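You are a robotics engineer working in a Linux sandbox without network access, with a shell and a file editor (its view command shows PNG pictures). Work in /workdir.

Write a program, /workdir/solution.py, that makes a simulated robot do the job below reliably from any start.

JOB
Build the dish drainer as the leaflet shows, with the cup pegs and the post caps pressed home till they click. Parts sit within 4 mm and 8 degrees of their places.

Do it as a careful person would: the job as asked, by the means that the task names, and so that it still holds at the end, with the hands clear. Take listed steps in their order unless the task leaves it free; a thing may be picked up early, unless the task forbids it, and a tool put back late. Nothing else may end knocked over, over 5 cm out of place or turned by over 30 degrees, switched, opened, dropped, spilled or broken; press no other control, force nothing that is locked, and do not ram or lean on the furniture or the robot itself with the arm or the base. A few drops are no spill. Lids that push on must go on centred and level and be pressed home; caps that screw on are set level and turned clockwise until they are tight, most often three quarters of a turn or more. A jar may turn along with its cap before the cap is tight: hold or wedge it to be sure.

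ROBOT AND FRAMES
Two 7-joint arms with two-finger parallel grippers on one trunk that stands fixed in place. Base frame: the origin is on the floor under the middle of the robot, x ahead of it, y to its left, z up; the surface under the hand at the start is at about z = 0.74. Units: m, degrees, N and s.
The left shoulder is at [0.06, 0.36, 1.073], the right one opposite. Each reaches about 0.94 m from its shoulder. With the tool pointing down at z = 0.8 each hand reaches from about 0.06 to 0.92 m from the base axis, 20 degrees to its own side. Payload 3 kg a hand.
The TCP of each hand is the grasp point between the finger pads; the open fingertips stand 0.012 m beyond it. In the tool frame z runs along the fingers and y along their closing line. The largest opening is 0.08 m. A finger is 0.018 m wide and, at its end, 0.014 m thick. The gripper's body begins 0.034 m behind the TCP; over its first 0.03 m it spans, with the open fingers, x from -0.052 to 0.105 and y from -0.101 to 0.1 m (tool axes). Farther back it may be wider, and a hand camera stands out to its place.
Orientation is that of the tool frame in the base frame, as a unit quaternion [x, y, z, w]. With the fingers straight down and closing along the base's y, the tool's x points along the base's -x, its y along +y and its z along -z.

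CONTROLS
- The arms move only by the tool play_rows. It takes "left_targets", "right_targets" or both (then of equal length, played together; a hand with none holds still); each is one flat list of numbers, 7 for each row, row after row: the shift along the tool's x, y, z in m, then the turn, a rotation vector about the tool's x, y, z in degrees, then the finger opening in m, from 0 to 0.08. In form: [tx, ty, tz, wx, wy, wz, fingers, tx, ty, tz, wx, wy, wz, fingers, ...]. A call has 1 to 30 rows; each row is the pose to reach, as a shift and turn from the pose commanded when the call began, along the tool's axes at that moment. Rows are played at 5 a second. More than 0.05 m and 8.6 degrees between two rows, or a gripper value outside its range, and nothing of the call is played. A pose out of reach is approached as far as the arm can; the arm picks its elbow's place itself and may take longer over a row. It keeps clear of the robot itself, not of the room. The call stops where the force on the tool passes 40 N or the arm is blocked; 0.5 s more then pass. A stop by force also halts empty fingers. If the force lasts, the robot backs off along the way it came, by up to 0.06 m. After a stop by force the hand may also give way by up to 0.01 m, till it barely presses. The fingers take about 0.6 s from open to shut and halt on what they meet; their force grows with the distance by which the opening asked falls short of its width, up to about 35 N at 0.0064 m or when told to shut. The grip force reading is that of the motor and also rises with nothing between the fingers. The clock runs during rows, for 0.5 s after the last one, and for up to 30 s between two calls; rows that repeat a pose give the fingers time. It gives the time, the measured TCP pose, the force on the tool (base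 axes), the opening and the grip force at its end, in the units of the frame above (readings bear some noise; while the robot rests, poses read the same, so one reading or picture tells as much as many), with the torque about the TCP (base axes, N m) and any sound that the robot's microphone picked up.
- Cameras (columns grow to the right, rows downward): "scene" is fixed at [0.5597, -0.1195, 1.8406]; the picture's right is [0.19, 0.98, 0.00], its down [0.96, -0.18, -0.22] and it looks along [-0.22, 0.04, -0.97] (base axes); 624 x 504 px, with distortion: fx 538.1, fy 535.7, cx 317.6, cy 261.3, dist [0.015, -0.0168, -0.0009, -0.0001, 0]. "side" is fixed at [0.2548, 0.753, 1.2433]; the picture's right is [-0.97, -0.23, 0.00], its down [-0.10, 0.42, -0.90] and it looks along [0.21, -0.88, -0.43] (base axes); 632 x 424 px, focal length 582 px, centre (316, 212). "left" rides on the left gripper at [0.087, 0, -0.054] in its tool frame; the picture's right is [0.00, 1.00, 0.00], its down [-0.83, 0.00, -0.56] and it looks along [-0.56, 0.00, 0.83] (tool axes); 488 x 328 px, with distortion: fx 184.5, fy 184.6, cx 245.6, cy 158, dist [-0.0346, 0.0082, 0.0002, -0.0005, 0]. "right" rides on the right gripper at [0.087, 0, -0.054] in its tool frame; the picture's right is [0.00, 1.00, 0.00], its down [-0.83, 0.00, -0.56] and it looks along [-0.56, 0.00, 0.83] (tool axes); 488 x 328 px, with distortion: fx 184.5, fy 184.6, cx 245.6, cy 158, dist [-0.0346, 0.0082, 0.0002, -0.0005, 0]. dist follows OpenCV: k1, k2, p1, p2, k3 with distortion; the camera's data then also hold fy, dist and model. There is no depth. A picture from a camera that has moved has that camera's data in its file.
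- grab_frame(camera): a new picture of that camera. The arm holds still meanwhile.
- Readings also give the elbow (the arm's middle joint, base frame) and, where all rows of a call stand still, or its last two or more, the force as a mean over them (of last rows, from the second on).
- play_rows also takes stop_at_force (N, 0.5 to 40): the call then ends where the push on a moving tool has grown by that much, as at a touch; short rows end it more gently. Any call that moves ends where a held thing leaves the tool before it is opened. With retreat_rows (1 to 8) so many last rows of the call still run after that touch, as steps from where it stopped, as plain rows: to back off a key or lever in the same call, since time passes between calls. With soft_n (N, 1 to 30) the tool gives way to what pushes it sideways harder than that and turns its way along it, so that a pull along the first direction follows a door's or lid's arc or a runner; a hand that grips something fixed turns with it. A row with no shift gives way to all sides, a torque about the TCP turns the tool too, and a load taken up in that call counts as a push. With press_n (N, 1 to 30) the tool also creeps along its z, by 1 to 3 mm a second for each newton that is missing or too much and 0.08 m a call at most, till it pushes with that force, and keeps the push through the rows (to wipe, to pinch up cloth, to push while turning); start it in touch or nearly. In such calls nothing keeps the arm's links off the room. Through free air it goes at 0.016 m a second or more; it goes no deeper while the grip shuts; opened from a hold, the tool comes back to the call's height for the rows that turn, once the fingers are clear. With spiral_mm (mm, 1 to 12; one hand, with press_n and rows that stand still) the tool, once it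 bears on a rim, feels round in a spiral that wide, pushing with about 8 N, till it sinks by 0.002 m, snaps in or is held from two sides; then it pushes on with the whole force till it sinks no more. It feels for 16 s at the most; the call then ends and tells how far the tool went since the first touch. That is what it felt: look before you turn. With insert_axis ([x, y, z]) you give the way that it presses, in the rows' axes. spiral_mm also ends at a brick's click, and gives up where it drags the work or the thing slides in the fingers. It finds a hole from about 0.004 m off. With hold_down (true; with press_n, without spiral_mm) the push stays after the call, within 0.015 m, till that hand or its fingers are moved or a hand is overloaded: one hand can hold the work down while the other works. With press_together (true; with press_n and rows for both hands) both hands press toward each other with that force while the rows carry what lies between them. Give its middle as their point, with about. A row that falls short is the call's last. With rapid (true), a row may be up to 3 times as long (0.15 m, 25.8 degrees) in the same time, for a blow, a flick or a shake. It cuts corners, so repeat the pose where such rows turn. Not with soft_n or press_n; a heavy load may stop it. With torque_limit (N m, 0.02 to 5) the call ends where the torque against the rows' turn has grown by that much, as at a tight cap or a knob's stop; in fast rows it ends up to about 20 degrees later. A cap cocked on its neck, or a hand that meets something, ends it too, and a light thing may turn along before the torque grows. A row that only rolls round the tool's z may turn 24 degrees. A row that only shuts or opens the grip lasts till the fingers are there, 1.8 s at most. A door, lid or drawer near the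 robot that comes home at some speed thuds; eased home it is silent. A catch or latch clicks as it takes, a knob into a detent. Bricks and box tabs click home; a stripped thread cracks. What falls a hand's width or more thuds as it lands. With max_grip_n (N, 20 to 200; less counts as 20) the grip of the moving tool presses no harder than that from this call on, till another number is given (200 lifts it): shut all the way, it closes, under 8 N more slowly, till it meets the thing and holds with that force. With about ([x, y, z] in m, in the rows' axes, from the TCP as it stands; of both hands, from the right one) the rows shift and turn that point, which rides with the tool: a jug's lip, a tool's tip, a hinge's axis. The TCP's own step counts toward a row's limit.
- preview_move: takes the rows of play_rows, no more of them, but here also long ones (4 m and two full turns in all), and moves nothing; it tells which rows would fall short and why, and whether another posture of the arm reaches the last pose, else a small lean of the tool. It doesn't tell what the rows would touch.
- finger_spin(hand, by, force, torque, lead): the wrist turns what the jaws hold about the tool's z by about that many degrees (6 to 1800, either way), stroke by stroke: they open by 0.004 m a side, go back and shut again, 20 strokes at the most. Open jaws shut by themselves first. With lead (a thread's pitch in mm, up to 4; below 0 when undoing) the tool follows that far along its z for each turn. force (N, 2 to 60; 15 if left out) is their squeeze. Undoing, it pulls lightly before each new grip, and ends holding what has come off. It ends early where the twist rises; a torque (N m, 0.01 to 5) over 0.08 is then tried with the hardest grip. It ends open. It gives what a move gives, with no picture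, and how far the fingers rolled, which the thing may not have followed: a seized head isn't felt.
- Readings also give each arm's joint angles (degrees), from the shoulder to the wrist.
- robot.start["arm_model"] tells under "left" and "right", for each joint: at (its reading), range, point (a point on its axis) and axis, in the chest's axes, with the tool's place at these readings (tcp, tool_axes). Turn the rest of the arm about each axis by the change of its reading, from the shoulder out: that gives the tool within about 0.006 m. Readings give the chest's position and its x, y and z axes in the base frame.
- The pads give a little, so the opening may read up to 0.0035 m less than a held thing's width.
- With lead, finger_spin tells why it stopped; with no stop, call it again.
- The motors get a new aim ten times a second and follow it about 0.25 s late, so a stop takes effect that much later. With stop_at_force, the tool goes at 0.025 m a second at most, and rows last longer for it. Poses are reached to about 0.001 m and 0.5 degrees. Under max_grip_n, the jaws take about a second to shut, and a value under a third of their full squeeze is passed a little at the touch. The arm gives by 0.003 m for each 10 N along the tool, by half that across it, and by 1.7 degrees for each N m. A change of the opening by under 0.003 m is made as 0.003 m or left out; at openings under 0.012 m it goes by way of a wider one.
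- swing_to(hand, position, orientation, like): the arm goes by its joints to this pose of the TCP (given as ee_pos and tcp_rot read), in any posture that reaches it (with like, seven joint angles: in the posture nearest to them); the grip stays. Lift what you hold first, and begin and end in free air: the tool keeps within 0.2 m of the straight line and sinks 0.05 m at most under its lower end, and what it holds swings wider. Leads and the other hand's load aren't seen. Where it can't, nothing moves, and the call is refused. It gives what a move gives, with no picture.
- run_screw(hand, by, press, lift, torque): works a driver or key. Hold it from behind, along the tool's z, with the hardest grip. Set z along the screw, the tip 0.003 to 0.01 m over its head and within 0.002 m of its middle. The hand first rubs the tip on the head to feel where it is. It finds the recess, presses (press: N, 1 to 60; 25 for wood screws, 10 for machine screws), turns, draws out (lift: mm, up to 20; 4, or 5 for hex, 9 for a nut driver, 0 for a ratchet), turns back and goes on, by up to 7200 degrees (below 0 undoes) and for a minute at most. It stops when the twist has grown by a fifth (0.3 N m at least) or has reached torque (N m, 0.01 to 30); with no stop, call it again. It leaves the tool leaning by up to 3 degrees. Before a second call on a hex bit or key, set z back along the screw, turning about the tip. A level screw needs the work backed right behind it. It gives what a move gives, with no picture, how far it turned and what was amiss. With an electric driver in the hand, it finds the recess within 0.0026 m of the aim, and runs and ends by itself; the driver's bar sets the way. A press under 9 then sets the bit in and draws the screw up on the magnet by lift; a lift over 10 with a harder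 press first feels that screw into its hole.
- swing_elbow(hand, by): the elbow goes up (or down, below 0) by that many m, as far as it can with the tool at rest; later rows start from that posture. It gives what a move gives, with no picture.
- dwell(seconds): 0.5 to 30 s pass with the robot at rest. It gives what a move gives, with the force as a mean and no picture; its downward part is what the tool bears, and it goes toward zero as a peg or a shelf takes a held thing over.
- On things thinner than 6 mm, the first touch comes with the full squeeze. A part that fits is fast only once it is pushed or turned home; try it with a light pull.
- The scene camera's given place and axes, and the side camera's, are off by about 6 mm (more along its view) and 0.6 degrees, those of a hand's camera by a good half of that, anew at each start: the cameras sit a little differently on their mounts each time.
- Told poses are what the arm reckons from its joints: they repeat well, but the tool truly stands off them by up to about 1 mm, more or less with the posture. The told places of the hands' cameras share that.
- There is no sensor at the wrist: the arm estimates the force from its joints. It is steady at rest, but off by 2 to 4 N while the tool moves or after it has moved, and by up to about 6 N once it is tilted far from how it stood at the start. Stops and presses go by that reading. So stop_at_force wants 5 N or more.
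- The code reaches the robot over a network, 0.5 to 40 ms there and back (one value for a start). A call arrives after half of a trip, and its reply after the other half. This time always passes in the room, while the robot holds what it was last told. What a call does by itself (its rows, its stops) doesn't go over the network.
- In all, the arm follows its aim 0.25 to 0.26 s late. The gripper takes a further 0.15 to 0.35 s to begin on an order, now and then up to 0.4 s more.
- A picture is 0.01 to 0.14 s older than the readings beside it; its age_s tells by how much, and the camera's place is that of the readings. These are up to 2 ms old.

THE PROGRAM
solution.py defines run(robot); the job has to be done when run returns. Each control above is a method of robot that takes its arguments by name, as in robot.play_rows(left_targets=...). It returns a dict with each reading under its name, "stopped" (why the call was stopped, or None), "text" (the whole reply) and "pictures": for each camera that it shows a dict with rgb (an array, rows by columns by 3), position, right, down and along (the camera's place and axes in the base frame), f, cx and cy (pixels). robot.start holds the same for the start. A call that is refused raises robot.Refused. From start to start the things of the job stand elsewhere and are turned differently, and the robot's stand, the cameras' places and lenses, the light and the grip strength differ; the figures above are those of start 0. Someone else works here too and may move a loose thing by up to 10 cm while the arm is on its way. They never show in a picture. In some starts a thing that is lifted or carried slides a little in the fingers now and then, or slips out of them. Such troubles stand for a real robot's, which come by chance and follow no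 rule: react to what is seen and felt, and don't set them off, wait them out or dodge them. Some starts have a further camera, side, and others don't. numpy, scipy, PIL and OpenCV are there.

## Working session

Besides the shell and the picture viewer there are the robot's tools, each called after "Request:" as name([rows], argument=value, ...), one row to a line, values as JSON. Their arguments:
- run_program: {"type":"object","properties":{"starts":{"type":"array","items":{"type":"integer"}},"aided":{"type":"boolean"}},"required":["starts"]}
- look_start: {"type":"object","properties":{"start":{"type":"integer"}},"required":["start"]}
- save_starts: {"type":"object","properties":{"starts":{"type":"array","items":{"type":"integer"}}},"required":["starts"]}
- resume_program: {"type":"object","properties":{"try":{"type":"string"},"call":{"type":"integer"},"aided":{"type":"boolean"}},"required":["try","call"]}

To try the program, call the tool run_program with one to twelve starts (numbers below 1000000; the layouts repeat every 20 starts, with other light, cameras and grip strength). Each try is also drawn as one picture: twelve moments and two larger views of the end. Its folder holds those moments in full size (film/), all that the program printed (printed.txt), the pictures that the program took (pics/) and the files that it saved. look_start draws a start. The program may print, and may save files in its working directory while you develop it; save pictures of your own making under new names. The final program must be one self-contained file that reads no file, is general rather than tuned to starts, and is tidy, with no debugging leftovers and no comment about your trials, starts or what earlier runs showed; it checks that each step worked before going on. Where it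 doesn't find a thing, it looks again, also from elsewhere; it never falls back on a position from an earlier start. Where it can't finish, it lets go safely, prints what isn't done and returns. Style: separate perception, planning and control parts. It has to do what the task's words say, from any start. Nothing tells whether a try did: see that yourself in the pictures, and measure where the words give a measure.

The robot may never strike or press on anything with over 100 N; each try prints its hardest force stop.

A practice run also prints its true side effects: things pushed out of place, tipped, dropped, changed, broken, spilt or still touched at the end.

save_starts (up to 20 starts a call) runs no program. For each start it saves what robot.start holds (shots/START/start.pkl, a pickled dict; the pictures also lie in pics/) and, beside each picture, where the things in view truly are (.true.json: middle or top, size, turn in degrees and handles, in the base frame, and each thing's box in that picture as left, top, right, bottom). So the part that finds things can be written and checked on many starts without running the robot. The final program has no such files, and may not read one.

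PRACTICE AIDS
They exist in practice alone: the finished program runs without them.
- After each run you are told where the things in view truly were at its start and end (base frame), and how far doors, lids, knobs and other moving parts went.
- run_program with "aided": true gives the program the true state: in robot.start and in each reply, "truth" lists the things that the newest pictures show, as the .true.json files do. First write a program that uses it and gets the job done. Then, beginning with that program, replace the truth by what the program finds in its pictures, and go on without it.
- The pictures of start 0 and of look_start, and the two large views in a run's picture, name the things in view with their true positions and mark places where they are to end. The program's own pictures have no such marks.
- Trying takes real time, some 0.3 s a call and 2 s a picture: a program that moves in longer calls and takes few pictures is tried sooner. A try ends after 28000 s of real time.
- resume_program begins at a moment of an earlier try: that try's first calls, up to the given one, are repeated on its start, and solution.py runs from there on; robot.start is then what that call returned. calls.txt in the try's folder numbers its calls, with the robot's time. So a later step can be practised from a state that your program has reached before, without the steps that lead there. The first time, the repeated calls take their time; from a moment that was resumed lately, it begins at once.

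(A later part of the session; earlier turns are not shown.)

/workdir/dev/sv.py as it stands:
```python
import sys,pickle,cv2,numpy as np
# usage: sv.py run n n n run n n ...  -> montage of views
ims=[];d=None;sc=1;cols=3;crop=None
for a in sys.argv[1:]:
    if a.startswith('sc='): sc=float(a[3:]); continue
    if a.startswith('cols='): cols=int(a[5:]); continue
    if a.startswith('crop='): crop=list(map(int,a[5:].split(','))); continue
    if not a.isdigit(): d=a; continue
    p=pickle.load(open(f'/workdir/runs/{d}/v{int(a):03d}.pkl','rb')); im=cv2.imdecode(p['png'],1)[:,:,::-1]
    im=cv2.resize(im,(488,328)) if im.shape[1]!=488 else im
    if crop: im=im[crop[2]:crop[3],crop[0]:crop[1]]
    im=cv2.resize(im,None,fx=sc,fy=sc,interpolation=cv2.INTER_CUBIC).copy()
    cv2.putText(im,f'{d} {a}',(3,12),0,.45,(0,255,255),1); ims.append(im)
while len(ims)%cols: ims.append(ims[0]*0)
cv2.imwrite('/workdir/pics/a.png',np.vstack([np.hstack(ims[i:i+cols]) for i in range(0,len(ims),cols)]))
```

```bash
cd /workdir; python3 dev/brief.py 039 2>&1 | cut -c1-220 | head -120
```

```text
== 039_start56 
 015 CLOSER cutlery pot (0.3506 -0.5776 0.7400 -0.0) 0.76 020 CLOSER cutlery pot (0.3392 -0.4219 0.7400 0.0) 0.76 025 CLOSER cutlery pot (0.3560 0.4415 0.7400 -0.0) 0.28 034 CLOSER cutlery pot (0.3395 -0.4221 0.7400 -0.0
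063 I hoop3 r c9.1 s0.4,0
107 I pot1 r c3.4 <111 w0.0533 -0.0 -0.2 -18.3 -0.0 0.0 -0.0 |0.38> <112 w0.0533 0.0 0.1 -18.0 0.0 -0.0 -0.0 |0.41> s-0.4,0 <113 w0.0533 0.0 -0.0 -11.6 -0.0 0.0 0.0 |0.4>
115 I post0 r c1.8 117:low0.56 s1.5,0
123 I post1 r c1.8 125:low0.55 s0.7,0
176 I cap1 r c1.1 176 SWING right (0.3806 -0.6798 1.0807 -179.8) [-149 45 116 132 -40 76 -13] s0.0,1
== 039_start57 solution.py:756: RuntimeWarning: invalid value encountered in log
  foot, rim = np.log(view.sample(view.project(lines)).mean(-1) + 10).std(1)
 015 CLOSER cutlery pot (0.3275 -0.4989 0.7400 0.0) 0.74
020 A rail l
025 A cap r 027:low0.13 027 TROUBLE a post cap has gone astray 027 HUNT post cap [0.41 0.06 0.75] 037 FOUND post cap [0.4 0.14 0.75] 0 None
037 I hoop0 r c4.5 039:low0.51 <041 w0.0119 0.0 0.2 -0.0 -2.7 -0.0 -0.0 |0.67> <042 w0.0119 -0.0 0.4 -0.1 -6.0 -0.0 -0.0 |0.72> s18.0,0 <044 w0.0119 0.0 -0.3 -0.0 2.8 -0.0 0.0 |0.67> <045 w0.0119 0.0 0.1 -0.0 -3.9 -0.0 -
048 I hoop1 r c2.6 short short short 048 SWING right (0.5140 -0.0310 0.9969 174.2) [72 22 -31 104 163 -33 -118] s1.3,0
064 I hoop3 r c2.6 !067ight [] stopped in row 7 (right hand): the held thing left the tool (0.5135 -0.4089 0.8771 179.1) [-0.2 0.9 0] 067 SLIP plate hoop (0.5135 -0.4089 0.8771 179.1) 067 TROUBLE a plate hoop has gone as
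081 I hoop3 l c2.6 <086 w0.0116 -0.0 0.1 -0.0 3.7 -0.0 -0.0 |0.92> <087 w0.0116 0.0 0.0 0.0 3.9 0.0 -0.0 |0.83> s1.4,0 <088 w0.0116 -0.0 0.0 -0.0 4.8 0.0 0.0 |0.81> 090:check0.87 [0.65, -3.43, 0.0, 3.06, -0.48, -0.34]
097 I peg1 l c1.4 s18.0,1
118 I pot0 r c1.5 !121ight [] stopped in row 5 (right hand): the held thing left the tool (0.3920 -0.4640 0.8683 170.0) [0.5 1.4 0.7] 121 SLIP cutlery pot (0.3920 -0.4640 0.8683 170.0) 121 TROUBLE a cutlery pot has gone 
179 I pot1 r c4.5 <184 w0.052 -0.1 -0.0 -19.2 0.0 0.0 -0.0 |0.39> s9.5,0 <187 w0.052 -0.0 0.0 -24.0 0.0 0.0 -0.0 |0.35> s0.8,0 <188 w0.052 -0.0 0.1 -10.4 0.0 -0.0 -0.0 |0.34>
244 I cap0 r c0.8 244 SWING left (0.3809 0.6792 1.0817 179.8) [-137 66 114 130 -57 92 -1] s1.0,1
258 I cap2 r c0.8 258 SWING right (0.3778 -0.6788 1.0812 179.8) [-147 50 116 132 -45 79 -9] s0.1,1
265 I cap3 r c0.6 s1.7,1 272 SWING right (0.3796 -0.6797 1.0799 -179.8) [-140 59 114 131 -52 86 -4]
== 039_start58 
015 A rail r
020 I hoop0 r c3.5 <025 w0.0119 -0.0 -0.1 0.0 -1.9 0.0 -0.0 |0.8> s1.0,0 <026 w0.0119 -0.0 -0.2 0.0 -3.2 0.0 0.0 |0.88>
059 I peg1 l c1.4 s2.8,1
066 I peg2 l c1.3 s2.8,1
096 I post0 r c2.4 s4.1,0
139 I rail1 l c3.8 !145eft [] stopped in row 4 (left hand): the held thing left the tool (0.4593 -0.0119 0.7858 90.6) [-0.5 0.4 -0.9] 145 SLIP side rail (0.4593 -0.0119 0.7858 90.6) 145 TROUBLE a side rail has gone astra
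== 039_start59 
015 A rail l
020 A rail l
025 I hoop0 r c3.9 <029 w0.012 0.0 0.4 0.0 3.3 -0.0 0.0 |0.74> <030 w0.012 0.0 0.3 0.0 3.4 -0.0 0.0 |0.67> s0.9,0 <031 w0.012 0.0 0.5 0.0 3.0 -0.0 0.0 |0.78> 033:check0.88 [0.51, 2.07, 0.7, -2.39, 0.24, -0.02]
101 I post0 r c1.9 s3.3,0
176 I cap3 l c2.5 s-0.7,1 183 SWING left (0.3769 0.6796 1.0815 -179.9) [-140 60 114 131 -53 87 -4]
== 039_start60 
015 I hoop0 r c3.8 s-0.7,0 023:check0.86 [0.26, 2.58, 0.41, -3.03, -0.23, 0.1]
061 I peg2 l c1.4 s8.9,1
068 I peg3 l c1.1 !071eft [] stopped in row 18 (left hand): the held thing left the tool (0.3491 -0.0909 0.8684 171.1) [1.8 2.4 -0.5] 071 SLIP cup peg (0.3491 -0.0909 0.8684 171.1) 071 TROUBLE a cup peg has gone astray 0
093 A rail r 098 RESCUE cup peg 3 right 21.1 False skew -45 [] [-9.14 -2.04 4.61] [49 -17.7 0] 0.04231370849898476 101 TROUBLE a cup peg has gone astray 101 HUNT cup peg [0.37 -0.01 0.75] 111 FOUND cup peg [0.31 -0.05 0.
197 I rail1 r c5.2 !203ight [] stopped in row 4 (right hand): the held thing left the tool (0.6193 -0.3519 0.7870 -90.5) [0.2 -0.6 -0.8] 203 SLIP side rail (0.6193 -0.3519 0.7870 -90.5) 203 TROUBLE a side rail has gone a
217 I rail1 l c2.0 short short s0.6,0
242 I cap2 l c2.3 242 SWING left (0.3780 0.6799 1.0778 -179.8) [-150 45 116 133 -41 75 -12] 244:low0.46 s-1.7,1
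249 I cap3 l c3.4 249 SWING left (0.3827 0.6795 1.0792 179.7) [-137 64 114 130 -56 90 -2] s0.9,1
== 039_start61 
 015 CLOSER side rail (0.3002 -0.2467 0.7400 5.1) 0.67 020 CLOSER post cap (0.3560 0.0671 0.7400 -0.0) 0.77 025 CLOSER post cap (0.5602 0.1755 0.7400 -0.0) 0.75
030 A rail l
043 I hoop1 r c2.6 short short short 043 SWING right (0.5103 -0.1212 1.0130 175.2) [82 15 -48 114 163 -33 -125] <047 w0.0116 0.0 0.2 0.0 2.0 -0.0 -0.0 |0.85> <048 w0.0116 0.0 0.1 0.0 2.1 -0.0 -0.0 |0.87> s1.1,0 <049 w0.0
111 I post0 r c1.9 <115 w0.0073 0.0 0.0 -16.4 -0.0 0.0 0.0 |0.76> <116 w0.0073 -0.0 0.1 -16.4 -0.0 0.0 0.0 |0.8> s1.1,0 <117 w0.0073 -0.0 0.1 -16.5 -0.0 0.0 0.0 |0.87>
127 I post2 r c2.0 127 SWING right (0.3800 -0.6800 1.0790 179.9) [94 22 -142 135 15 63 -57] s0.3,0
179 I cap2 r c2.2 179 SWING right (0.3789 -0.6791 1.0802 180.0) [-145 52 115 132 -46 80 -8] s0.5,1
186 I cap3 r c3.4 s0.4,1 193 SWING right (0.3798 -0.6800 1.0800 -179.9) [-141 59 114 131 -52 86 -4]
== 039_start62 
015 A rail l
028 I hoop1 r c2.5 !031ight [] stopped in row 4 (right hand): the held thing left the tool (0.5106 -0.3835 0.8764 -179.4) [0.5 -1.2 0.1] 031 SLIP plate hoop (0.5106 -0.3835 0.8764 -179.4) 031 TROUBLE a plate hoop has gon
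045 I hoop1 l c2.7 <050 w0.0118 -0.0 0.2 -0.0 -2.9 0.0 -0.0 |0.85> <051 w0.0118 -0.0 0.2 -0.0 -2.9 -0.0 -0.0 |0.9> s1.4,0 <052 w0.0118 -0.0 0.4 0.0 -1.5 -0.0 -0.0 |0.83>
054 I hoop2 r c2.5 <058 w0.0118 -0.0 -0.0 -0.0 -5.4 -0.0 -0.0 |0.87> <059 w0.0118 0.0 0.0 -0.0 -5.5 -0.0 -0.0 |0.85> s0.3,0 <060 w0.0116 0.0 -0.1 0.0 -6.4 0.0 0.0 |0.87> 062:check0.85 [0.07, 3.26, 0.32, -2.91, -0.17, 0.2
062 I hoop3 r c2.5 062 SWING right (0.3801 -0.6800 1.0811 179.8) [-137 65 114 130 -56 91 -1] !065ight [] stopped in row 4 (right hand): the held thing left the tool (0.5157 -0.5391 0.8596 -179.9) [1.1 0.1 -2.2] 065 SLIP 
075 I hoop3 r c2.5 <079 w0.0118 0.0 0.4 0.1 5.9 -0.0 -0.0 |0.85> <080 w0.0118 0.0 0.6 0.1 5.8 -0.0 -0.0 |0.78> s0.8,0 <081 w0.0118 0.0 0.6 0.0 5.7 -0.0 -0.0 |0.81>
097 I peg2 l c1.5 !100eft [] stopped in row 5 (left hand): the held thing left the tool (0.4134 0.1252 0.8646 178.1) [-0.8 1 0.5] 100 SLIP cup peg (0.4134 0.1252 0.8646 178.1) 100 TROUBLE a cup peg has gone astray 100 HU
169 I post3 l c0.1 <173 w0.0071 0.0 0.6 -29.1 0.0 0.0 0.0 |0.81> <174 w0.0071 0.0 0.6 -29.2 0.0 -0.0 -0.0 |0.76> s1.0,0 <175 w0.0072 -0.0 0.7 -29.4 0.0 0.0 -0.0 |0.83> 177:base0.57
188 I rail1 r c3.8 188 SWING left (0.3784 0.6795 1.0805 -179.9) [-141 59 114 131 -52 86 -4] s-0.1,0
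199 I cap0 r c0.9 201:low0.23 201 TROUBLE a post cap has gone astray 201 HUNT post cap [0.31 0.05 0.75] 211 FOUND post cap [0.31 0.1 0.75] 0 None
== 039_start63 
 015 CLOSER cutlery pot (0.4180 -0.3696 0.7400 -0.0) 0.75 020 CLOSER cutlery pot (0.4092 -0.4499 0.7400 -0.0) 0.68
025 A rail r
030 I hoop0 r c0.2 s1.2,0 038:check0.84 [-0.01, 3.03, 0.66, -4.16, -0.15, -0.1]
098 I pot1 r c0.3 099:high0.17 099 TROUBLE a cutlery pot has gone astray 099 HUNT cutlery pot [0.41 -0.45 0.79] 109 FOUND cutlery pot [0.47 -0.45 0.79] 0 None
192 I cap3 l c6.5 s1.6,1
== 039_start64 
166 I cap3 l c0.9 168:low0.61 s-1.2,1
== 039_start65 
015 A rail l
020 A rail l
025 I hoop0 r c1.4 <029 w0.012 0.0 0.5 0.0 2.6 -0.0 -0.0 |0.8> <030 w0.012 0.0 0.5 0.0 2.8 -0.0 -0.0 |0.88> s0.1,0 <031 w0.012 0.0 0.4 0.0 2.3 -0.0 -0.0 |0.82> 033:check0.93 [0.74, 2.04, 0.55, -2.66, -0.38, -0.23]
085 I pot0 r c1.5 087:low0.10 087 TROUBLE a cutlery pot has gone astray 087 HUNT cutlery pot [0.32 -0.53 0.79] 097 FOUND cutlery pot [0.41 -0.53 0.79] 0 None
105 I pot1 r c3.7 s8.6,0 <113 w0.0536 0.0 0.2 -24.2 -0.0 -0.0 0.0 |0.4> s1.0,0 <114 w0.0536 0.0 0.1 -10.2 0.0 -0.0 -0.0 |0.35>
170 I cap0 r c0.8 s-4.1,1
== 039_start66 Gave up: no further cup peg was found that the hands can get at.
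Not fitted: 4 x cup peg.
Not fitted: 2 x cutlery pot.
Not fitted: 4 x corner post.
Not fitted: 2 x side rail.
Not fitted: 4 x post cap.
 015 CLOSER cutlery pot (0.3549 -0.5244 0.7400 -0.0) 0.77
020 A rail l
025 I hoop0 r c0.5 s0.4,0 033:check0.84 [0.82, 3.51, -0.07, -3.13, 0.28, 0.34]
057 I peg0 l c1.4 !060eft [] stopped in row 7 (left hand): the held thing left the tool (0.3519 0.0985 0.8663 176.6) [0.2 1.6 -1.6] 060 SLIP cup peg (0.3519 0.0985 0.8663 176.6) 060 TROUBLE a cup peg has gone astray 060 
== 039_start67 
015 A rail l
020 I hoop0 r c0.1 s1.1,0 028:check0.82 [0.16, 3.17, 0.49, -4.06, -0.05, 0.04]
066 I peg2 l c1.4 s13.4,1
171 I cap3 l c4.8 s1.2,1 178 SWING left (0.3782 0.6804 1.0792 -179.7) [-139 62 114 131 -54 88 -3]
```

```bash
cd /workdir; grep -nE "SLIP|TROUBLE|FOUND|RESCUE|HOPELESS|NUDGE|LAY|ASIDE|HUNT|stray|INSTALL" runs/039_start66/log.txt | cut -c1-200 | head -120
```

```text
23:020 ASIDE side rail 0 left (0.3473 -0.0876 0.7400 2.5) (0.3323 -0.0876 0.7400 2.5) [0.8 t180 o33] [0.8 t180 o33]
32:025 INSTALL plate hoop 0 right 0.5 (0.5166 -0.3513 0.7440 0.4) lean 0 [0.0 t0 o27] [0.5 t0 o27]
50:033 INSTALL plate hoop 1 right 2.6 (0.5169 -0.3973 0.7440 0.4) lean 0 [0.0 t0 o27] [2.6 t0 o20]
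67:041 INSTALL plate hoop 2 right 2.6 (0.5172 -0.4433 0.7440 0.4) lean 0 [0.0 t0 o27] [2.5 t0 o20]
84:049 INSTALL plate hoop 3 right 2.6 (0.5175 -0.4893 0.7440 0.4) lean 0 [0.1 t0 o27] [2.5 t0 o20]
101:057 INSTALL cup peg 0 left 1.4 (0.4664 0.1311 0.7440 0.1) lean 0 [1.4 t0 o23] [0.0 t345 o27]
109:060 SLIP cup peg (0.3519 0.0985 0.8663 176.6)
110:060 TROUBLE a cup peg has gone astray
112:060 HUNT cup peg [0.35 0.1 0.87]
114:065 HUNT cup peg [0.42 0.08 0.74]
116:070 HUNT cup peg [0.42 0.38 0.74]
118:075 HUNT cup peg [0.42 -0.22 0.74]
121:080 HUNT cup peg [0.42 -0.52 0.74]
123:085 HUNT cup peg [0.35 0.1 0.87]
126:090 HUNT cup peg [0.37 0.06 0.74]
128:095 HUNT cup peg [0.37 0.28 0.74]
130:100 HUNT cup peg [0.59 0.06 0.74]
132:105 HUNT cup peg [0.37 -0.16 0.74]
135:110 HUNT cup peg [0.59 0.28 0.74]
138:115 HUNT cup peg [0.59 -0.16 0.74]
141:120 HUNT cup peg [0.37 0.5 0.74]
144:125 HUNT cup peg [0.59 0.5 0.74]
146:130 HUNT cup peg [0.37 -0.38 0.74]
149:135 HUNT cup peg [0.59 -0.38 0.74]
```

View /workdir/runs/039_start66/film.png

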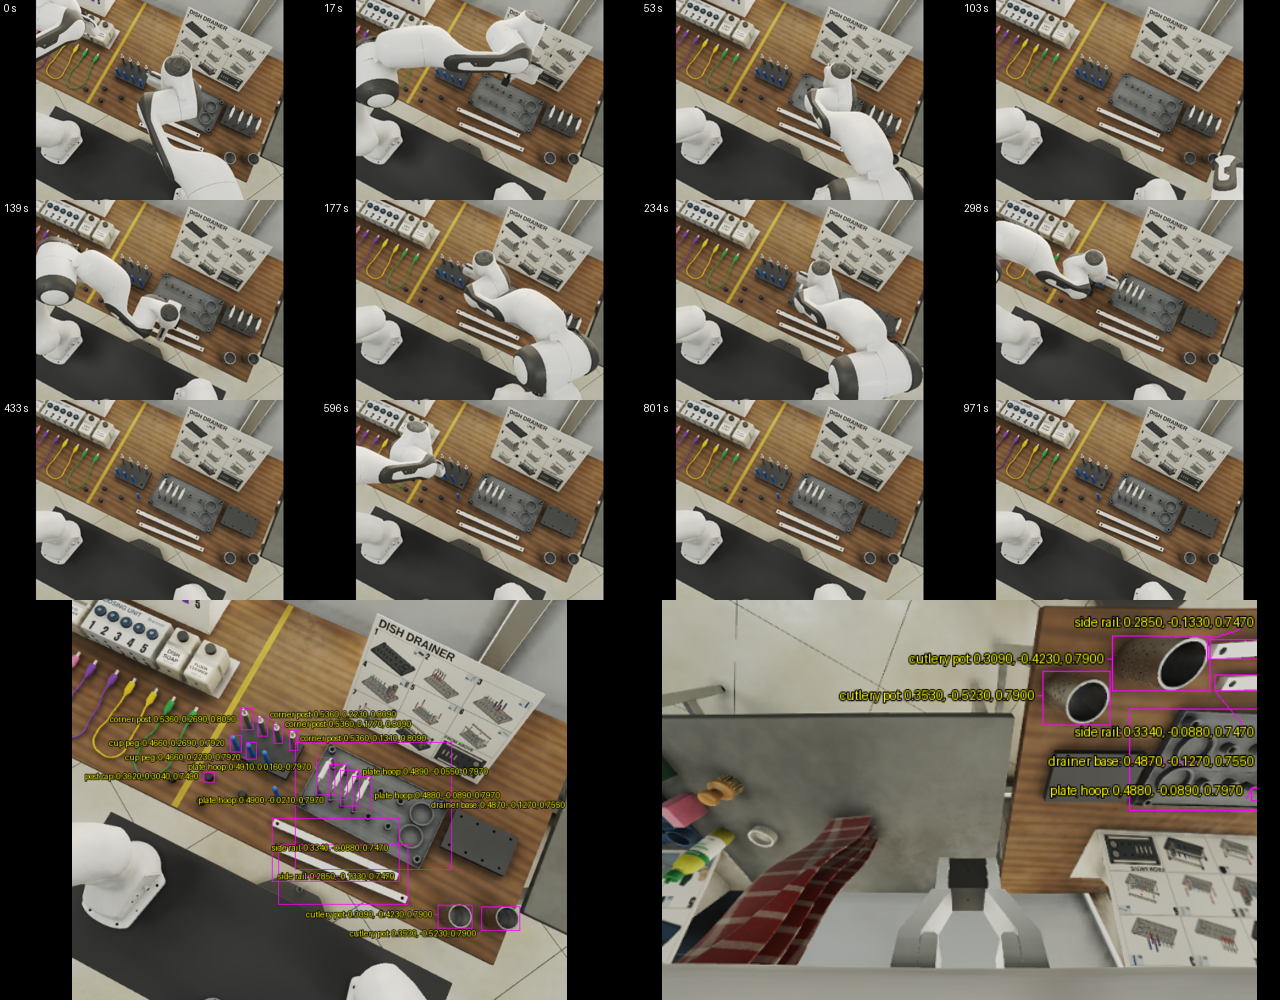

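```bash
cd /workdir; python3 dev/sv.py sc=1.5 cols=2 039_start66 60 61 62 63 85 86; sed -n 105,125p runs/039_start66/log.txt | cut -c1-200; sed -n 262,349p dev/p1_models.py
```

```text
059  low (0.4662 0.1309 0.7447 0.1)|0.96,99 (0.4651 0.1307 0.7464 0.1)|0.94,195 [-0.06 -0.13]
059  grip 0.0125 [0 -0.7 0.1]
060   route [0.46 0.13 0.34 0.1 0.34 -0.02 0.34 -0.15 0.52 -0.19] [0.89 0.87 0.86 0.87 0.87 0.87 0.87 0.87 0.87 0.87 0.87 0.88 0.88]
060    ! left [] stopped in row 7 (left hand): the held thing left the tool (0.3519 0.0985 0.8663 176.6) [0.2 1.6 -1.6]
060 SLIP cup peg (0.3519 0.0985 0.8663 176.6)
060 TROUBLE a cup peg has gone astray
060    elbow left 0.02 [-32 -17 -12 135 -4 62 -42]
060 HUNT cup peg [0.35 0.1 0.87]
060    elbow left 0.02 [-32 -17 -12 135 -4 62 -42]
065 HUNT cup peg [0.42 0.08 0.74]
065    elbow left -0.073 [5 -17 48 141 27 63 36]
070 HUNT cup peg [0.42 0.38 0.74]
070    elbow left -0.014 [2 -3 47 131 15 62 40]
075 HUNT cup peg [0.42 -0.22 0.74]
075    elbow left 0.028 [-28 -17 -16 135 -6 62 -41]
075    elbow right -0.048 [-16 -19 -27 136 -9 62 -38]
080 HUNT cup peg [0.42 -0.52 0.74]
080    elbow right 0.021 [1 -32 7 159 6 68 3]
085 HUNT cup peg [0.35 0.1 0.87]
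085    elbow right -0.037 [-22 -18 -21 136 -7 62 -39]
085    elbow left 0.028 [-28 -17 -16 135 -6 62 -41]


def pot_ends():
    arcs = []
    for z, way in ((0, 1), (100, -1)):
        ring = round_edge(27, z, WHITE)
        arcs.append(chosen(ring._replace(inward=0 * ring.inward + (0, 0, way)), ring.points[:, 0] < -0.012))
    return joined(arcs)


# A hoop from close by, and metal parts as they mirror the light when they lie with their -x side up.
HELD_HOOP = restyled(HOOP, Contour(HOOP.solids[0], LIGHT, step=30),
                     *hoop_wires((2, 14, 26, 36, 45, 53, 60, 65), spaced(0, 60, 4), False))
SLEEVE = restyled(HOOP, Contour(HOOP.solids[0], WHITE, step=1.5))
LYING_POST = restyled(POST, Contour(turned((7.1, 19), (7.1, 104)), WHITE, step=3),
                      Contour(turned((3.3, 104), (3.3, 128), (2.2, 130)), WHITE, 106, step=1),
                      Contour(turned((3, 0), (3.7, 1.5), (3.7, 19)), WHITE, -1, 17, 1))
LYING_POT = restyled(POT, pot_ends(), Contour(turned((25.5, 0), (25.5, 100)), WHITE, 4, 96, 5))

# A cap on something as dark as itself.
DIM_CAP = restyled(CAP, round_edge(5.3, 0, DARK), round_edge(8.7, 18, ANY), Contour(CAP.solids[0], ANY, step=1.5))

# How a fallen part is sought: by a level outline (the mark) of a stretch of its body (the core).
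#   spine: that stretch's middle on the part, with x along it
#   turns, tilts, slide, spins, rise: how the spine may differ from the mark that was found
Sign = namedtuple("Sign", "model mark core spine turns tilts slide spins rise",
                  defaults=([0], [0], 0.002, [0], 0.0025))
EITHER_WAY, SLANTS = (-4, 0, 4, 176, 180, 184), spaced(-56, 56, 7)
SIGNS = {
    HOOP: [Sign(HOOP, square_edge(48, 13, 0, WHITE), SLEEVE, pose(z=0.0875), (-5, 0, 5), SLANTS, 0.012,
                range(0, 360, 4))],
    PEG: [Sign(PEG, square_edge(70, 13, 0, BLUE), PEG, pose(z=0.056, pitch=-90), EITHER_WAY, SLANTS, 0.02)],
    POST: [Sign(LYING_POST, square_edge(84, 15, 0, WHITE), LYING_POST, pose(z=0.062, pitch=-90), EITHER_WAY,
                SLANTS, 0.03)],
    POT: [Sign(LYING_POT, square_edge(100, 46, 0, WHITE), LYING_POT, pose(-0.015, 0, 0.05, pitch=-90),
               (-8, -4, 0, 4, 8), SLANTS, 0.006, [0], 0.015),
          Sign(POT, round_edge(27, 0, WHITE), POT, pose(z=0.1)),
          Sign(POT, round_edge(27, 0, WHITE), POT, pose(roll=180))],
    RAIL: [Sign(RAIL, square_edge(354, 17, 0, WHITE), RAIL, pose(z=0.007, yaw=90), (-1.5, 0, 1.5), SLANTS / 3, 0.03,
                range(-75, 91, 15))],
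    CAP: [Sign(model, round_edge(12, 0, BLACK), model, pose(z=0.009, pitch=-90), range(0, 360, 20),
               (-90, -20, 0, 20, 90), 0.007, [0], 0.005) for model in (CAP, DIM_CAP)]}

# Where a fallen part can be gripped: a frame with x along the handle. A flat handle is gripped along
# its y only. A grip on a spare handle leaves room for the other hand to take the part over.
Handle = namedtuple("Handle", "frame width spare flat", defaults=(False, False))


def rod(heights, width, x=0):
    return [Handle(pose(x * MM, 0, z * MM, pitch=-90), width * MM, 12 < z <= 42) for z in heights]


HANDLES = {HOOP: rod((14, 28, 42, 56), 6, -42) + rod((14, 28, 42, 56), 6, 42) + [Handle(pose(z=0.0875), 0.013)],
           PEG: rod([3], 8) + rod((30, 38, 55, 72, 91), 13),
           POST: rod([5], 8) + rod((29, 42, 60, 78, 95), 16) + rod([120], 7.2),
           POT: rod((14, 28, 40, 55, 70, 85), 54),
           RAIL: [Handle(pose(0, y * MM, 7 * MM, 90, 0, roll), width * MM, abs(y) > 120, True)
                  for y in (-125, -60, 0, 60, 125) for roll, width in ((0, 19), (90, 14))],
           CAP: rod([9], 23)}
ORDER = (HOOP, PEG, POT, POST, RAIL, CAP)
TABLE = 0.74

# The tool pointing down, and its camera's nominal place on it.
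DOWN = pose(pitch=180)
CAMERA = pose(0.0866, 0, -0.0538, pitch=-34.23) @ pose(yaw=90)


# The hand as boxes (lowest and highest corner) in the tool frame: body, bracket, camera and wrist.
HAND = np.array([[(-34, -103, -130), (34, 103, -34)], [(-52, -40, -130), (0, 40, -34)],
                 [(0, -26, -110), (106, 26, -34)], [(-60, -60, -300), (60, 60, -110)]]) * MM


def finger_boxes(opening):
    half = opening / 2 / MM
    boxes = []
    for width, inner, outer, low, high in ((9, 0, 14.5, -7, 12), (9, 1, 17, -11, -7), (9, 2, 20, -16, -11),
                                           (11, 7, 23, -21, -16), (11, 7, 26, -34, -21)):
        boxes += [[(-width, half + inner, low), (width, half + outer, high)],
                  [(-width, -half - outer, low), (width, -half - inner, high)]]
    return np.array(boxes) * MM


def hand_shape(opening, step):
    boxes = np.r_[HAND, finger_boxes(opening)]
    return Shape("hand", [lattice(*(spaced(*ends, step) for ends in box.T)) for box in boxes], [])


HAND_POINTS, SHUT = hand_shape(0.04, 0.025).points, finger_boxes(0)
```

View /workdir/pics/a.png

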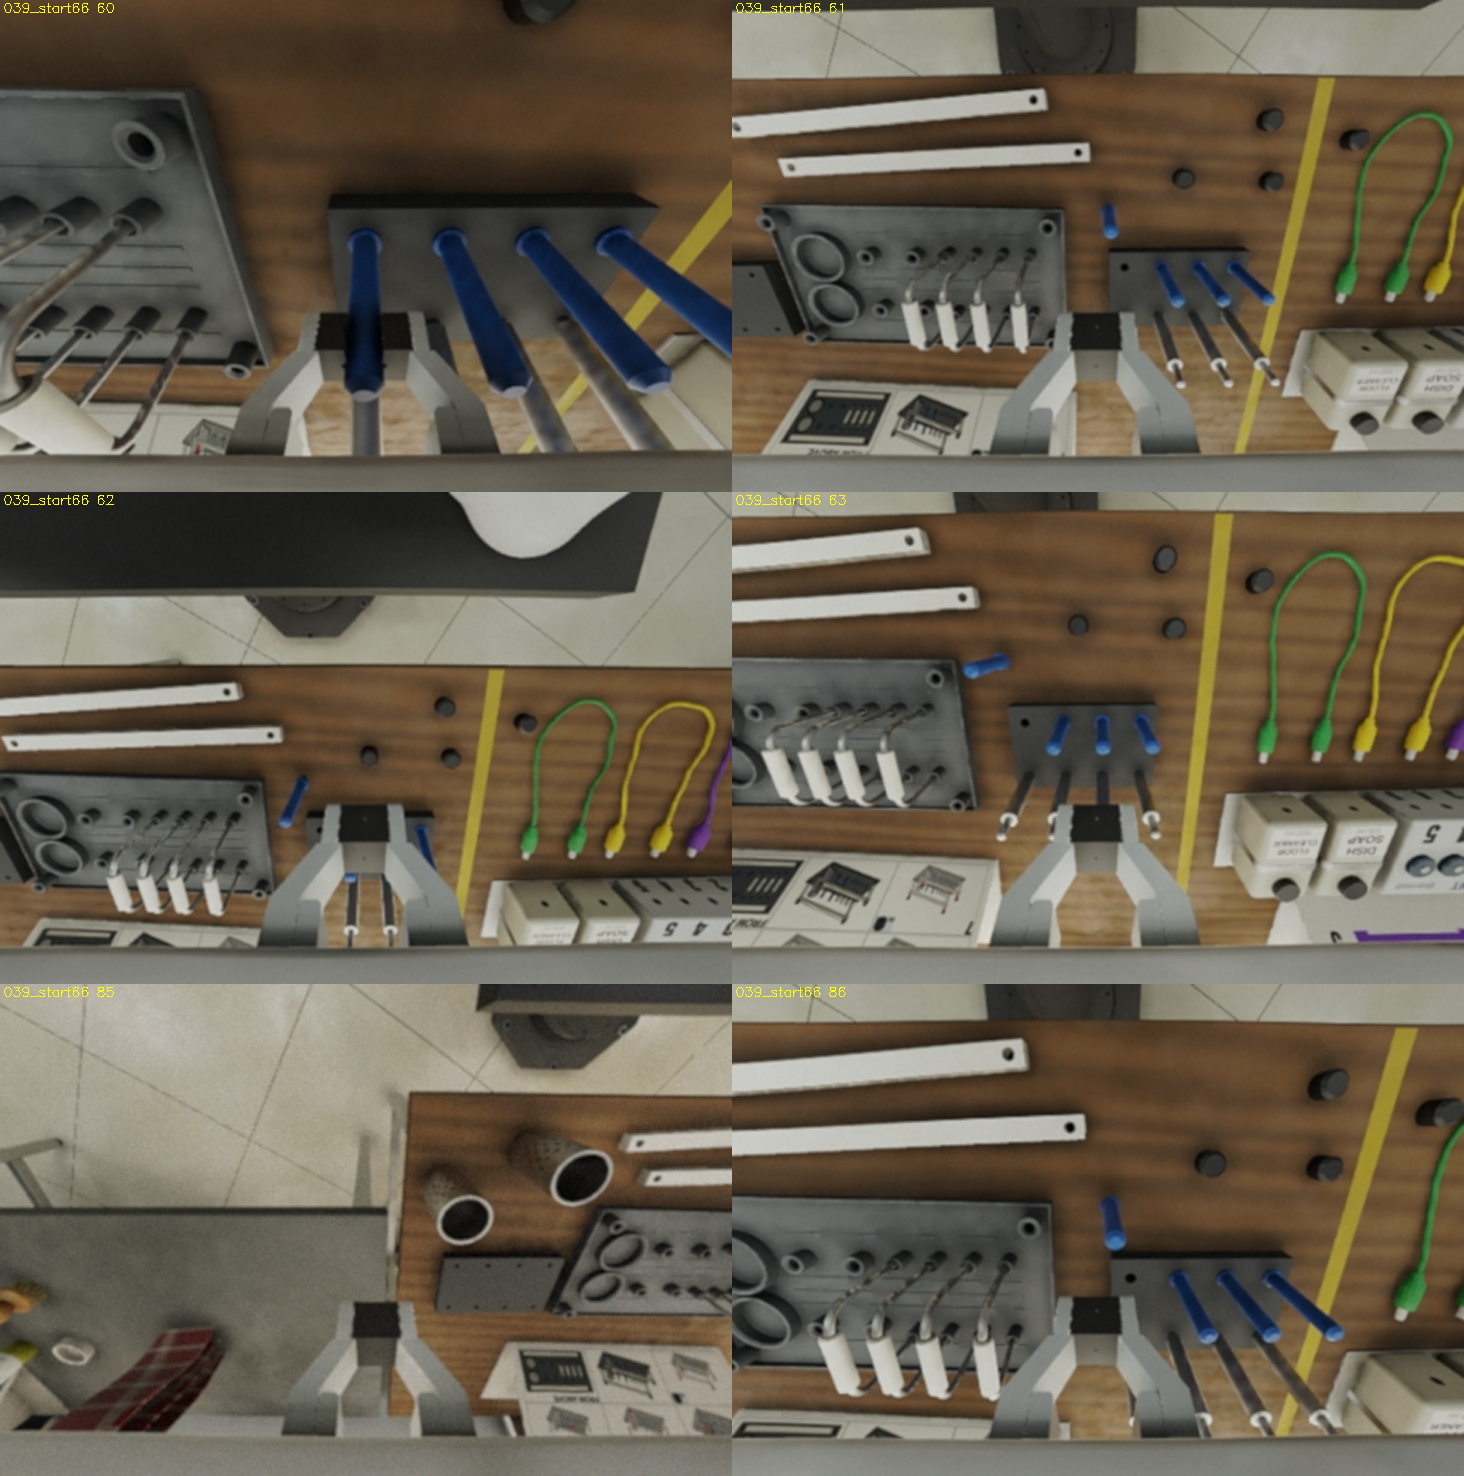

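```bash
cd /workdir/dev; sed -n 1,262p p1_models.py
```

```text
# ---------------------------------------------------------------------------
# Models of the things, in mm, each with its origin under its middle
# ---------------------------------------------------------------------------

# What tells an edge's inner side from its outer one: weights on red, green and blue.
LIGHT, DARK, BLUE, GREY, BLACK, WHITE, ANY = range(7)
CUES = np.array([[1, 1, 1], [-1, -1, -1], [-2, 0, 2], [-3, 0, 4.5], [-3, 0, 1.2], [0, 0, 3], [0, 0, 0]]) / 3

Edges = namedtuple("Edges", "points along inward cue")
Contour = namedtuple("Contour", "solid cue lowest highest step", defaults=(-1, 1000, 2))
Wire = namedtuple("Wire", "line radius glossy")


def joined(groups):
    return Edges(*(np.concatenate(column) for column in zip(*groups)))


def chosen(edges, mask):
    return Edges(*(column[mask] for column in edges))


def circle(radius, z, x=0.0, y=0.0, count=None):
    angles = np.linspace(0, 2 * np.pi, count or max(32, int(radius * 2)), endpoint=False)
    return np.c_[x + radius * np.cos(angles), y + radius * np.sin(angles), 0 * angles + z] * MM


def round_edge(radius, z, cue, x=0.0, y=0.0):
    points = circle(radius, z, x, y)
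    inward = unit(points.mean(0) - points)
    return Edges(points, np.cross(inward, [0, 0, 1]), inward, np.full(len(points), cue))


def polygon_edge(corners, cue, step):
    """Evenly spaced edge points round a closed convex polygon."""
    sides = np.roll(corners, -1, 0) - corners
    lengths = np.linalg.norm(sides, axis=1)
    ends = np.cumsum(lengths)
    places = np.arange(step / 2, ends[-1], step)
    side = np.searchsorted(ends, places)
    along = unit(sides[side])
    points = corners[side] + along * (places - ends[side] + lengths[side])[:, None]
    inward = corners.mean(0) - points
    inward -= along * (inward * along).sum(1, keepdims=True)
    return Edges(points, along, unit(inward), np.full(len(points), cue))


def square_edge(length_x, length_y, z, cue):
    corners = np.array([[i * length_x / 2, j * length_y / 2, z]
                        for i, j in ((1, 1), (-1, 1), (-1, -1), (1, -1))])
    return polygon_edge(corners * MM, cue, 5 * MM)


def turned(*profile, x=0.0, y=0.0):
    """Surface points of a convex body of revolution, from (radius, height) pairs."""
    rings = []
    for (r0, z0), (r1, z1) in zip(profile, profile[1:]):
        for z in spaced(z0, z1, 6):
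            rings.append(circle(np.interp(z, [z0, z1], [r0, r1]), z, x, y, 32))
    return np.concatenate(rings)


def block(length_x, length_y, height):
    """Points on the top of a box and round its foot."""
    top = [[x, y, height] for x in spaced(-length_x / 2, length_x / 2, 6)
           for y in spaced(-length_y / 2, length_y / 2, 6)]
    return np.r_[np.array(top) * MM, square_edge(length_x, length_y, 0, ANY).points]


def highest(points):
    """The highest of these points over each small patch of ground."""
    points = points[np.argsort(-points[:, 2])]
    return points[np.unique(np.round(points[:, :2] / (2 * MM)), axis=0, return_index=True)[1]]


def silhouette(solid, eye):
    """The points of a convex solid that make its outline as seen from the eye, in order."""
    rays = solid - eye
    ahead = unit(rays.mean(0))
    across = np.linalg.svd(ahead[None])[2][1:]
    flat = rays @ across.T / np.maximum(rays @ ahead, MM)[:, None]
    return solid[cv2.convexHull(flat.astype(np.float32), returnPoints=False).ravel()]


def wire_edges(wire, eye):
    """The two flanks of a bent wire; of a glossy one, only the middle shows where it lies across the view."""
    along = unit(np.gradient(wire.line, axis=0))
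    across = np.cross(along, unit(wire.line - eye))
    shines = (np.linalg.norm(across, axis=1) > 0.8) & wire.glossy
    radius = wire.radius * np.where(shines, 0.75, 1)[:, None]
    return joined([Edges(wire.line + side * radius, along, -side, np.where(shines, WHITE, ANY))
                   for side in (unit(across), -unit(across))])


def within(outline, eye, points):
    sides = (points - eye) @ np.cross(outline - eye, np.roll(outline, -1, 0) - eye).T
    return (sides > 0).all(1) | (sides < 0).all(1)


class Shape:
    """Convex solids, for clearance and occlusion, and the edges that a camera sees of them.

    Layers run from the top down, and a contour hides what lies behind it in later layers.
    A flat layer shows from above, or from below if it lies on the underside.
    The mark is a flat outline, as seen from above, by which the thing is searched for.
    """

    def __init__(self, name, solids, layers, mark=None, symmetry=0):
        self.name, self.solids, self.layers, self.mark, self.symmetry = name, solids, layers, mark, symmetry
        self.points = np.concatenate(solids)
        self.tops = highest(self.points)
        self.box = np.array([[self.points.min(0), self.points.max(0)]])
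        self.height, self.floor = self.tops[:, 2].max(), -1.0

    def sunk(self, depth):
        """The same shape, with its feet hidden in their holes."""
        shape = copy.copy(self)
        shape.floor = depth
        return shape

    def edges(self, eye):
        groups, screens = [], []
        for layer in self.layers:
            edges, own = layer, []
            if isinstance(layer, Contour):
                own = [silhouette(layer.solid, eye)]
                edges = polygon_edge(own[0], layer.cue, layer.step * MM)
                heights = edges.points[:, 2] / MM
                edges = chosen(edges, (heights >= layer.lowest) & (heights <= layer.highest))
            elif isinstance(layer, Wire):
                edges = wire_edges(layer, eye)
            elif not np.ptp(layer.points[:, 2]) and (eye[2] - layer.points[0, 2]) * (layer.points[0, 2] - MM) < 0:
                continue
            for screen in screens:
                edges = chosen(edges, ~within(screen, eye, edges.points))
            groups.append(chosen(edges, edges.points[:, 2] > self.floor))
            screens += own
        return joined(groups)


def places(xs, ys, z):
    return [pose(x * MM, y * MM, z * MM) for x in xs for y in ys]


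def base_shape():
    sockets = ([(x, y, 28.2, 7.3, 5.2) for x in (-42, 42) for y in (38, 72, 106, 140)]
               + [(x, y, 25.4, 9.7, 7.1) for x in (-38, 38) for y in (-62, -4)]
               + [(x, y, 30.0, 9.9, 7.0) for x in (-82, 82) for y in (-165, 165)]
               + [(x, -126, 20.5, 32.2, 27.6) for x in (-34, 34)])
    lines = [square_edge(200, 364, 16, GREY), square_edge(196, 360, 16, DARK)]
    for x, y, z, outer, inner in sockets:
        lines += [round_edge(outer, z, LIGHT, x, y), round_edge(inner, z, DARK, x, y)]
    solids = [np.r_[block(196, 360, 10), lines[0].points, lines[1].points]]
    solids += [turned((outer, 10), (outer, z), x=x, y=y) for x, y, z, outer, _ in sockets]
    return Shape("base", solids, lines, mark=lines[0], symmetry=360)


def hoop_wires(heights, angles, glossy):
    """A hoop's two legs, with points at these heights and at these angles along their bends."""
    line = [(42, 0, z) for z in heights] + [(24 + 18 * np.cos(a), 0, 69.5 + 18 * np.sin(a)) for a in np.radians(angles)]
    return [Wire(np.array(line) * (side, MM, MM), 3 * MM, glossy) for side in (-MM, MM)]


def hoop_shape():
    sleeve = carry(pose(z=87.5 * MM, pitch=90), turned((4.9, -25.3), (6.5, -23.7), (6.5, 23.7), (4.9, 25.3)))
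    legs = [turned((2.2, 0), (3, 1), (3, 70), x=x) for x in (-42, 42)]
    bends = [np.r_[circle(3, 70, 42 * side), circle(3, 84, 36 * side), circle(3, 90, 27 * side)]
             for side in (-1, 1)]
    layers = [Contour(sleeve, LIGHT, step=1.5)] + hoop_wires(spaced(2, 66, 4), spaced(0, 75, 15), True)
    return Shape("plate hoop", [sleeve] + legs + bends, layers, symmetry=180)


def peg_shape():
    stem, collar = turned((6.5, 18), (6.5, 92.4), (3.6, 96)), turned((8.7, 16.5), (8.7, 17.6))
    foot = turned((3, 0), (4, 1.5), (4, 16))
    return Shape("cup peg", [stem, collar, foot],
                 [Contour(stem, BLUE, 26), Contour(collar, BLUE), Contour(foot, BLUE, -1, 14)])


def post_shape():
    shaft, pin = turned((7.9, 19), (7.9, 104)), turned((3.6, 104), (3.6, 128), (2.2, 130))
    foot = turned((3, 0), (4, 1.5), (4, 19))
    layers = [Contour(pin, ANY, 112, step=1), round_edge(7.9, 104, LIGHT), Contour(shaft, ANY, 0, 98, 3),
              Contour(foot, ANY, -1, 14)]
    return Shape("corner post", [shaft, pin, foot], layers)


def pot_shape():
    wall = turned((27, 0), (27, 100))
    rim = [round_edge(26.9, 100, LIGHT), round_edge(24, 100, DARK)]
    return Shape("cutlery pot", [wall], rim + [Contour(wall, ANY, -1, 90, 4)], mark=joined(rim))


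def rail_shape():
    bar = block(19, 354, 14)
    holes = [round_edge(4.8, z, DARK, y=y) for y in (-165, 165) for z in (0, 14)]
    return Shape("side rail", [bar], holes + [Contour(bar, LIGHT, step=5)],
                 mark=square_edge(19, 354, 14, LIGHT), symmetry=180)


def cap_shape():
    body = turned((11.5, 0), (11.5, 15.5), (8.7, 18))
    layers = [round_edge(5.3, 0, DARK), Contour(body, BLACK, step=1.5)]
    return Shape("post cap", [body], layers, mark=round_edge(12.5, 10, BLACK))


def rack_shape():
    plate = block(110, 176, 18)
    return Shape("rack", [plate], [Contour(plate, GREY, step=2)], square_edge(110, 176, 18, GREY), 180)


def leaflet_shape():
    """The card that is propped up behind the base, with its origin in the middle of its lower edge."""
    lean = pose(pitch=-62)
    face = carry(lean, lattice(spaced(0, 0.307, 0.008), spaced(-0.212, 0.212, 0.008), [0]))
    outline = polygon_edge(carry(lean, lattice((0, 0.307), (-0.212, 0.212), [0])[[0, 1, 3, 2]]), WHITE, 0.006)
    foot = chosen(outline, outline.points[:, 2] < MM)
    return Shape("leaflet", [face], [outline], foot._replace(inward=0 * foot.inward + (1, 0, 0)), 360)


def stocked_rack(*kinds):
    """A rack with its parts in it, to be recognised as a whole."""
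    layers = []
    for kind in kinds:
        for place, layer in itertools.product(IN_RACK[kind], kind.layers):
            if isinstance(layer, Wire):
                layers.append(layer._replace(line=carry(place, layer.line[4::2])))
            elif isinstance(layer, Contour) and layer.highest > 18:
                layers.append(layer._replace(solid=carry(place, layer.solid), lowest=max(layer.lowest, 18), step=4))
    return Shape("stocked rack", RACK.solids, layers + RACK.layers, RACK.mark, 360)


BASE, RACK, LEAFLET = base_shape(), rack_shape(), leaflet_shape()
HOOP, PEG, POT, POST, RAIL, CAP = (hoop_shape(), peg_shape(), pot_shape(), post_shape(),
                                   rail_shape(), cap_shape())

# Where the parts stand in their racks, and where the leaflet wants them on the base.
RACK_ROW = (-69, -23, 23, 69)
IN_RACK = {HOOP: places([0], RACK_ROW, 4), PEG: places([-35], RACK_ROW, 4),
           POST: places([35], RACK_ROW, 4)}
ON_BASE = {HOOP: places([0], (140, 106, 72, 38), 10), PEG: places((38, -38), (-62, -4), 10.7),
           POT: places((34, -34), [-126], 10), POST: places((82, -82), (-165, 165), 11),
           RAIL: places((82, -82), [0], 115), CAP: places((82, -82), (-165, 165), 129)}

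# How a part is held and fitted.
#   height, width, yaw: the TCP's height over its foot, its width there, and the tool's yaw on it
#   swing, slide: how far the hand's camera can follow it, should it swing or slide down between the pads
#   entry: how deep it goes into or over its seat
#   margin: how high the hand may end with the part yet seated; None where only a click tells
Handling = namedtuple("Handling", "height width yaw swing slide entry margin")
HANDLING = {HOOP: Handling(0.084, 0.013, 0, 15, 0, 0.018, 0.013),
            PEG: Handling(0.079, 0.013, 0, 0, 0, 0.015, None),
            POT: Handling(0.083, 0.054, 0, 0, 0.024, 0.011, 0.005),
            POST: Handling(0.101, 0.016, 0, 0, 0, 0.019, 0.014),
            RAIL: Handling(0.0145, 0.019, 90, 6, 0.01, 0.026, 0.005),
            CAP: Handling(0.0145, 0.023, 0, 0, 0, 0.012, None)}


def restyled(shape, *layers):
    """The same part with other edges."""
    return Shape(shape.name, shape.solids, layers, symmetry=shape.symmetry)
```

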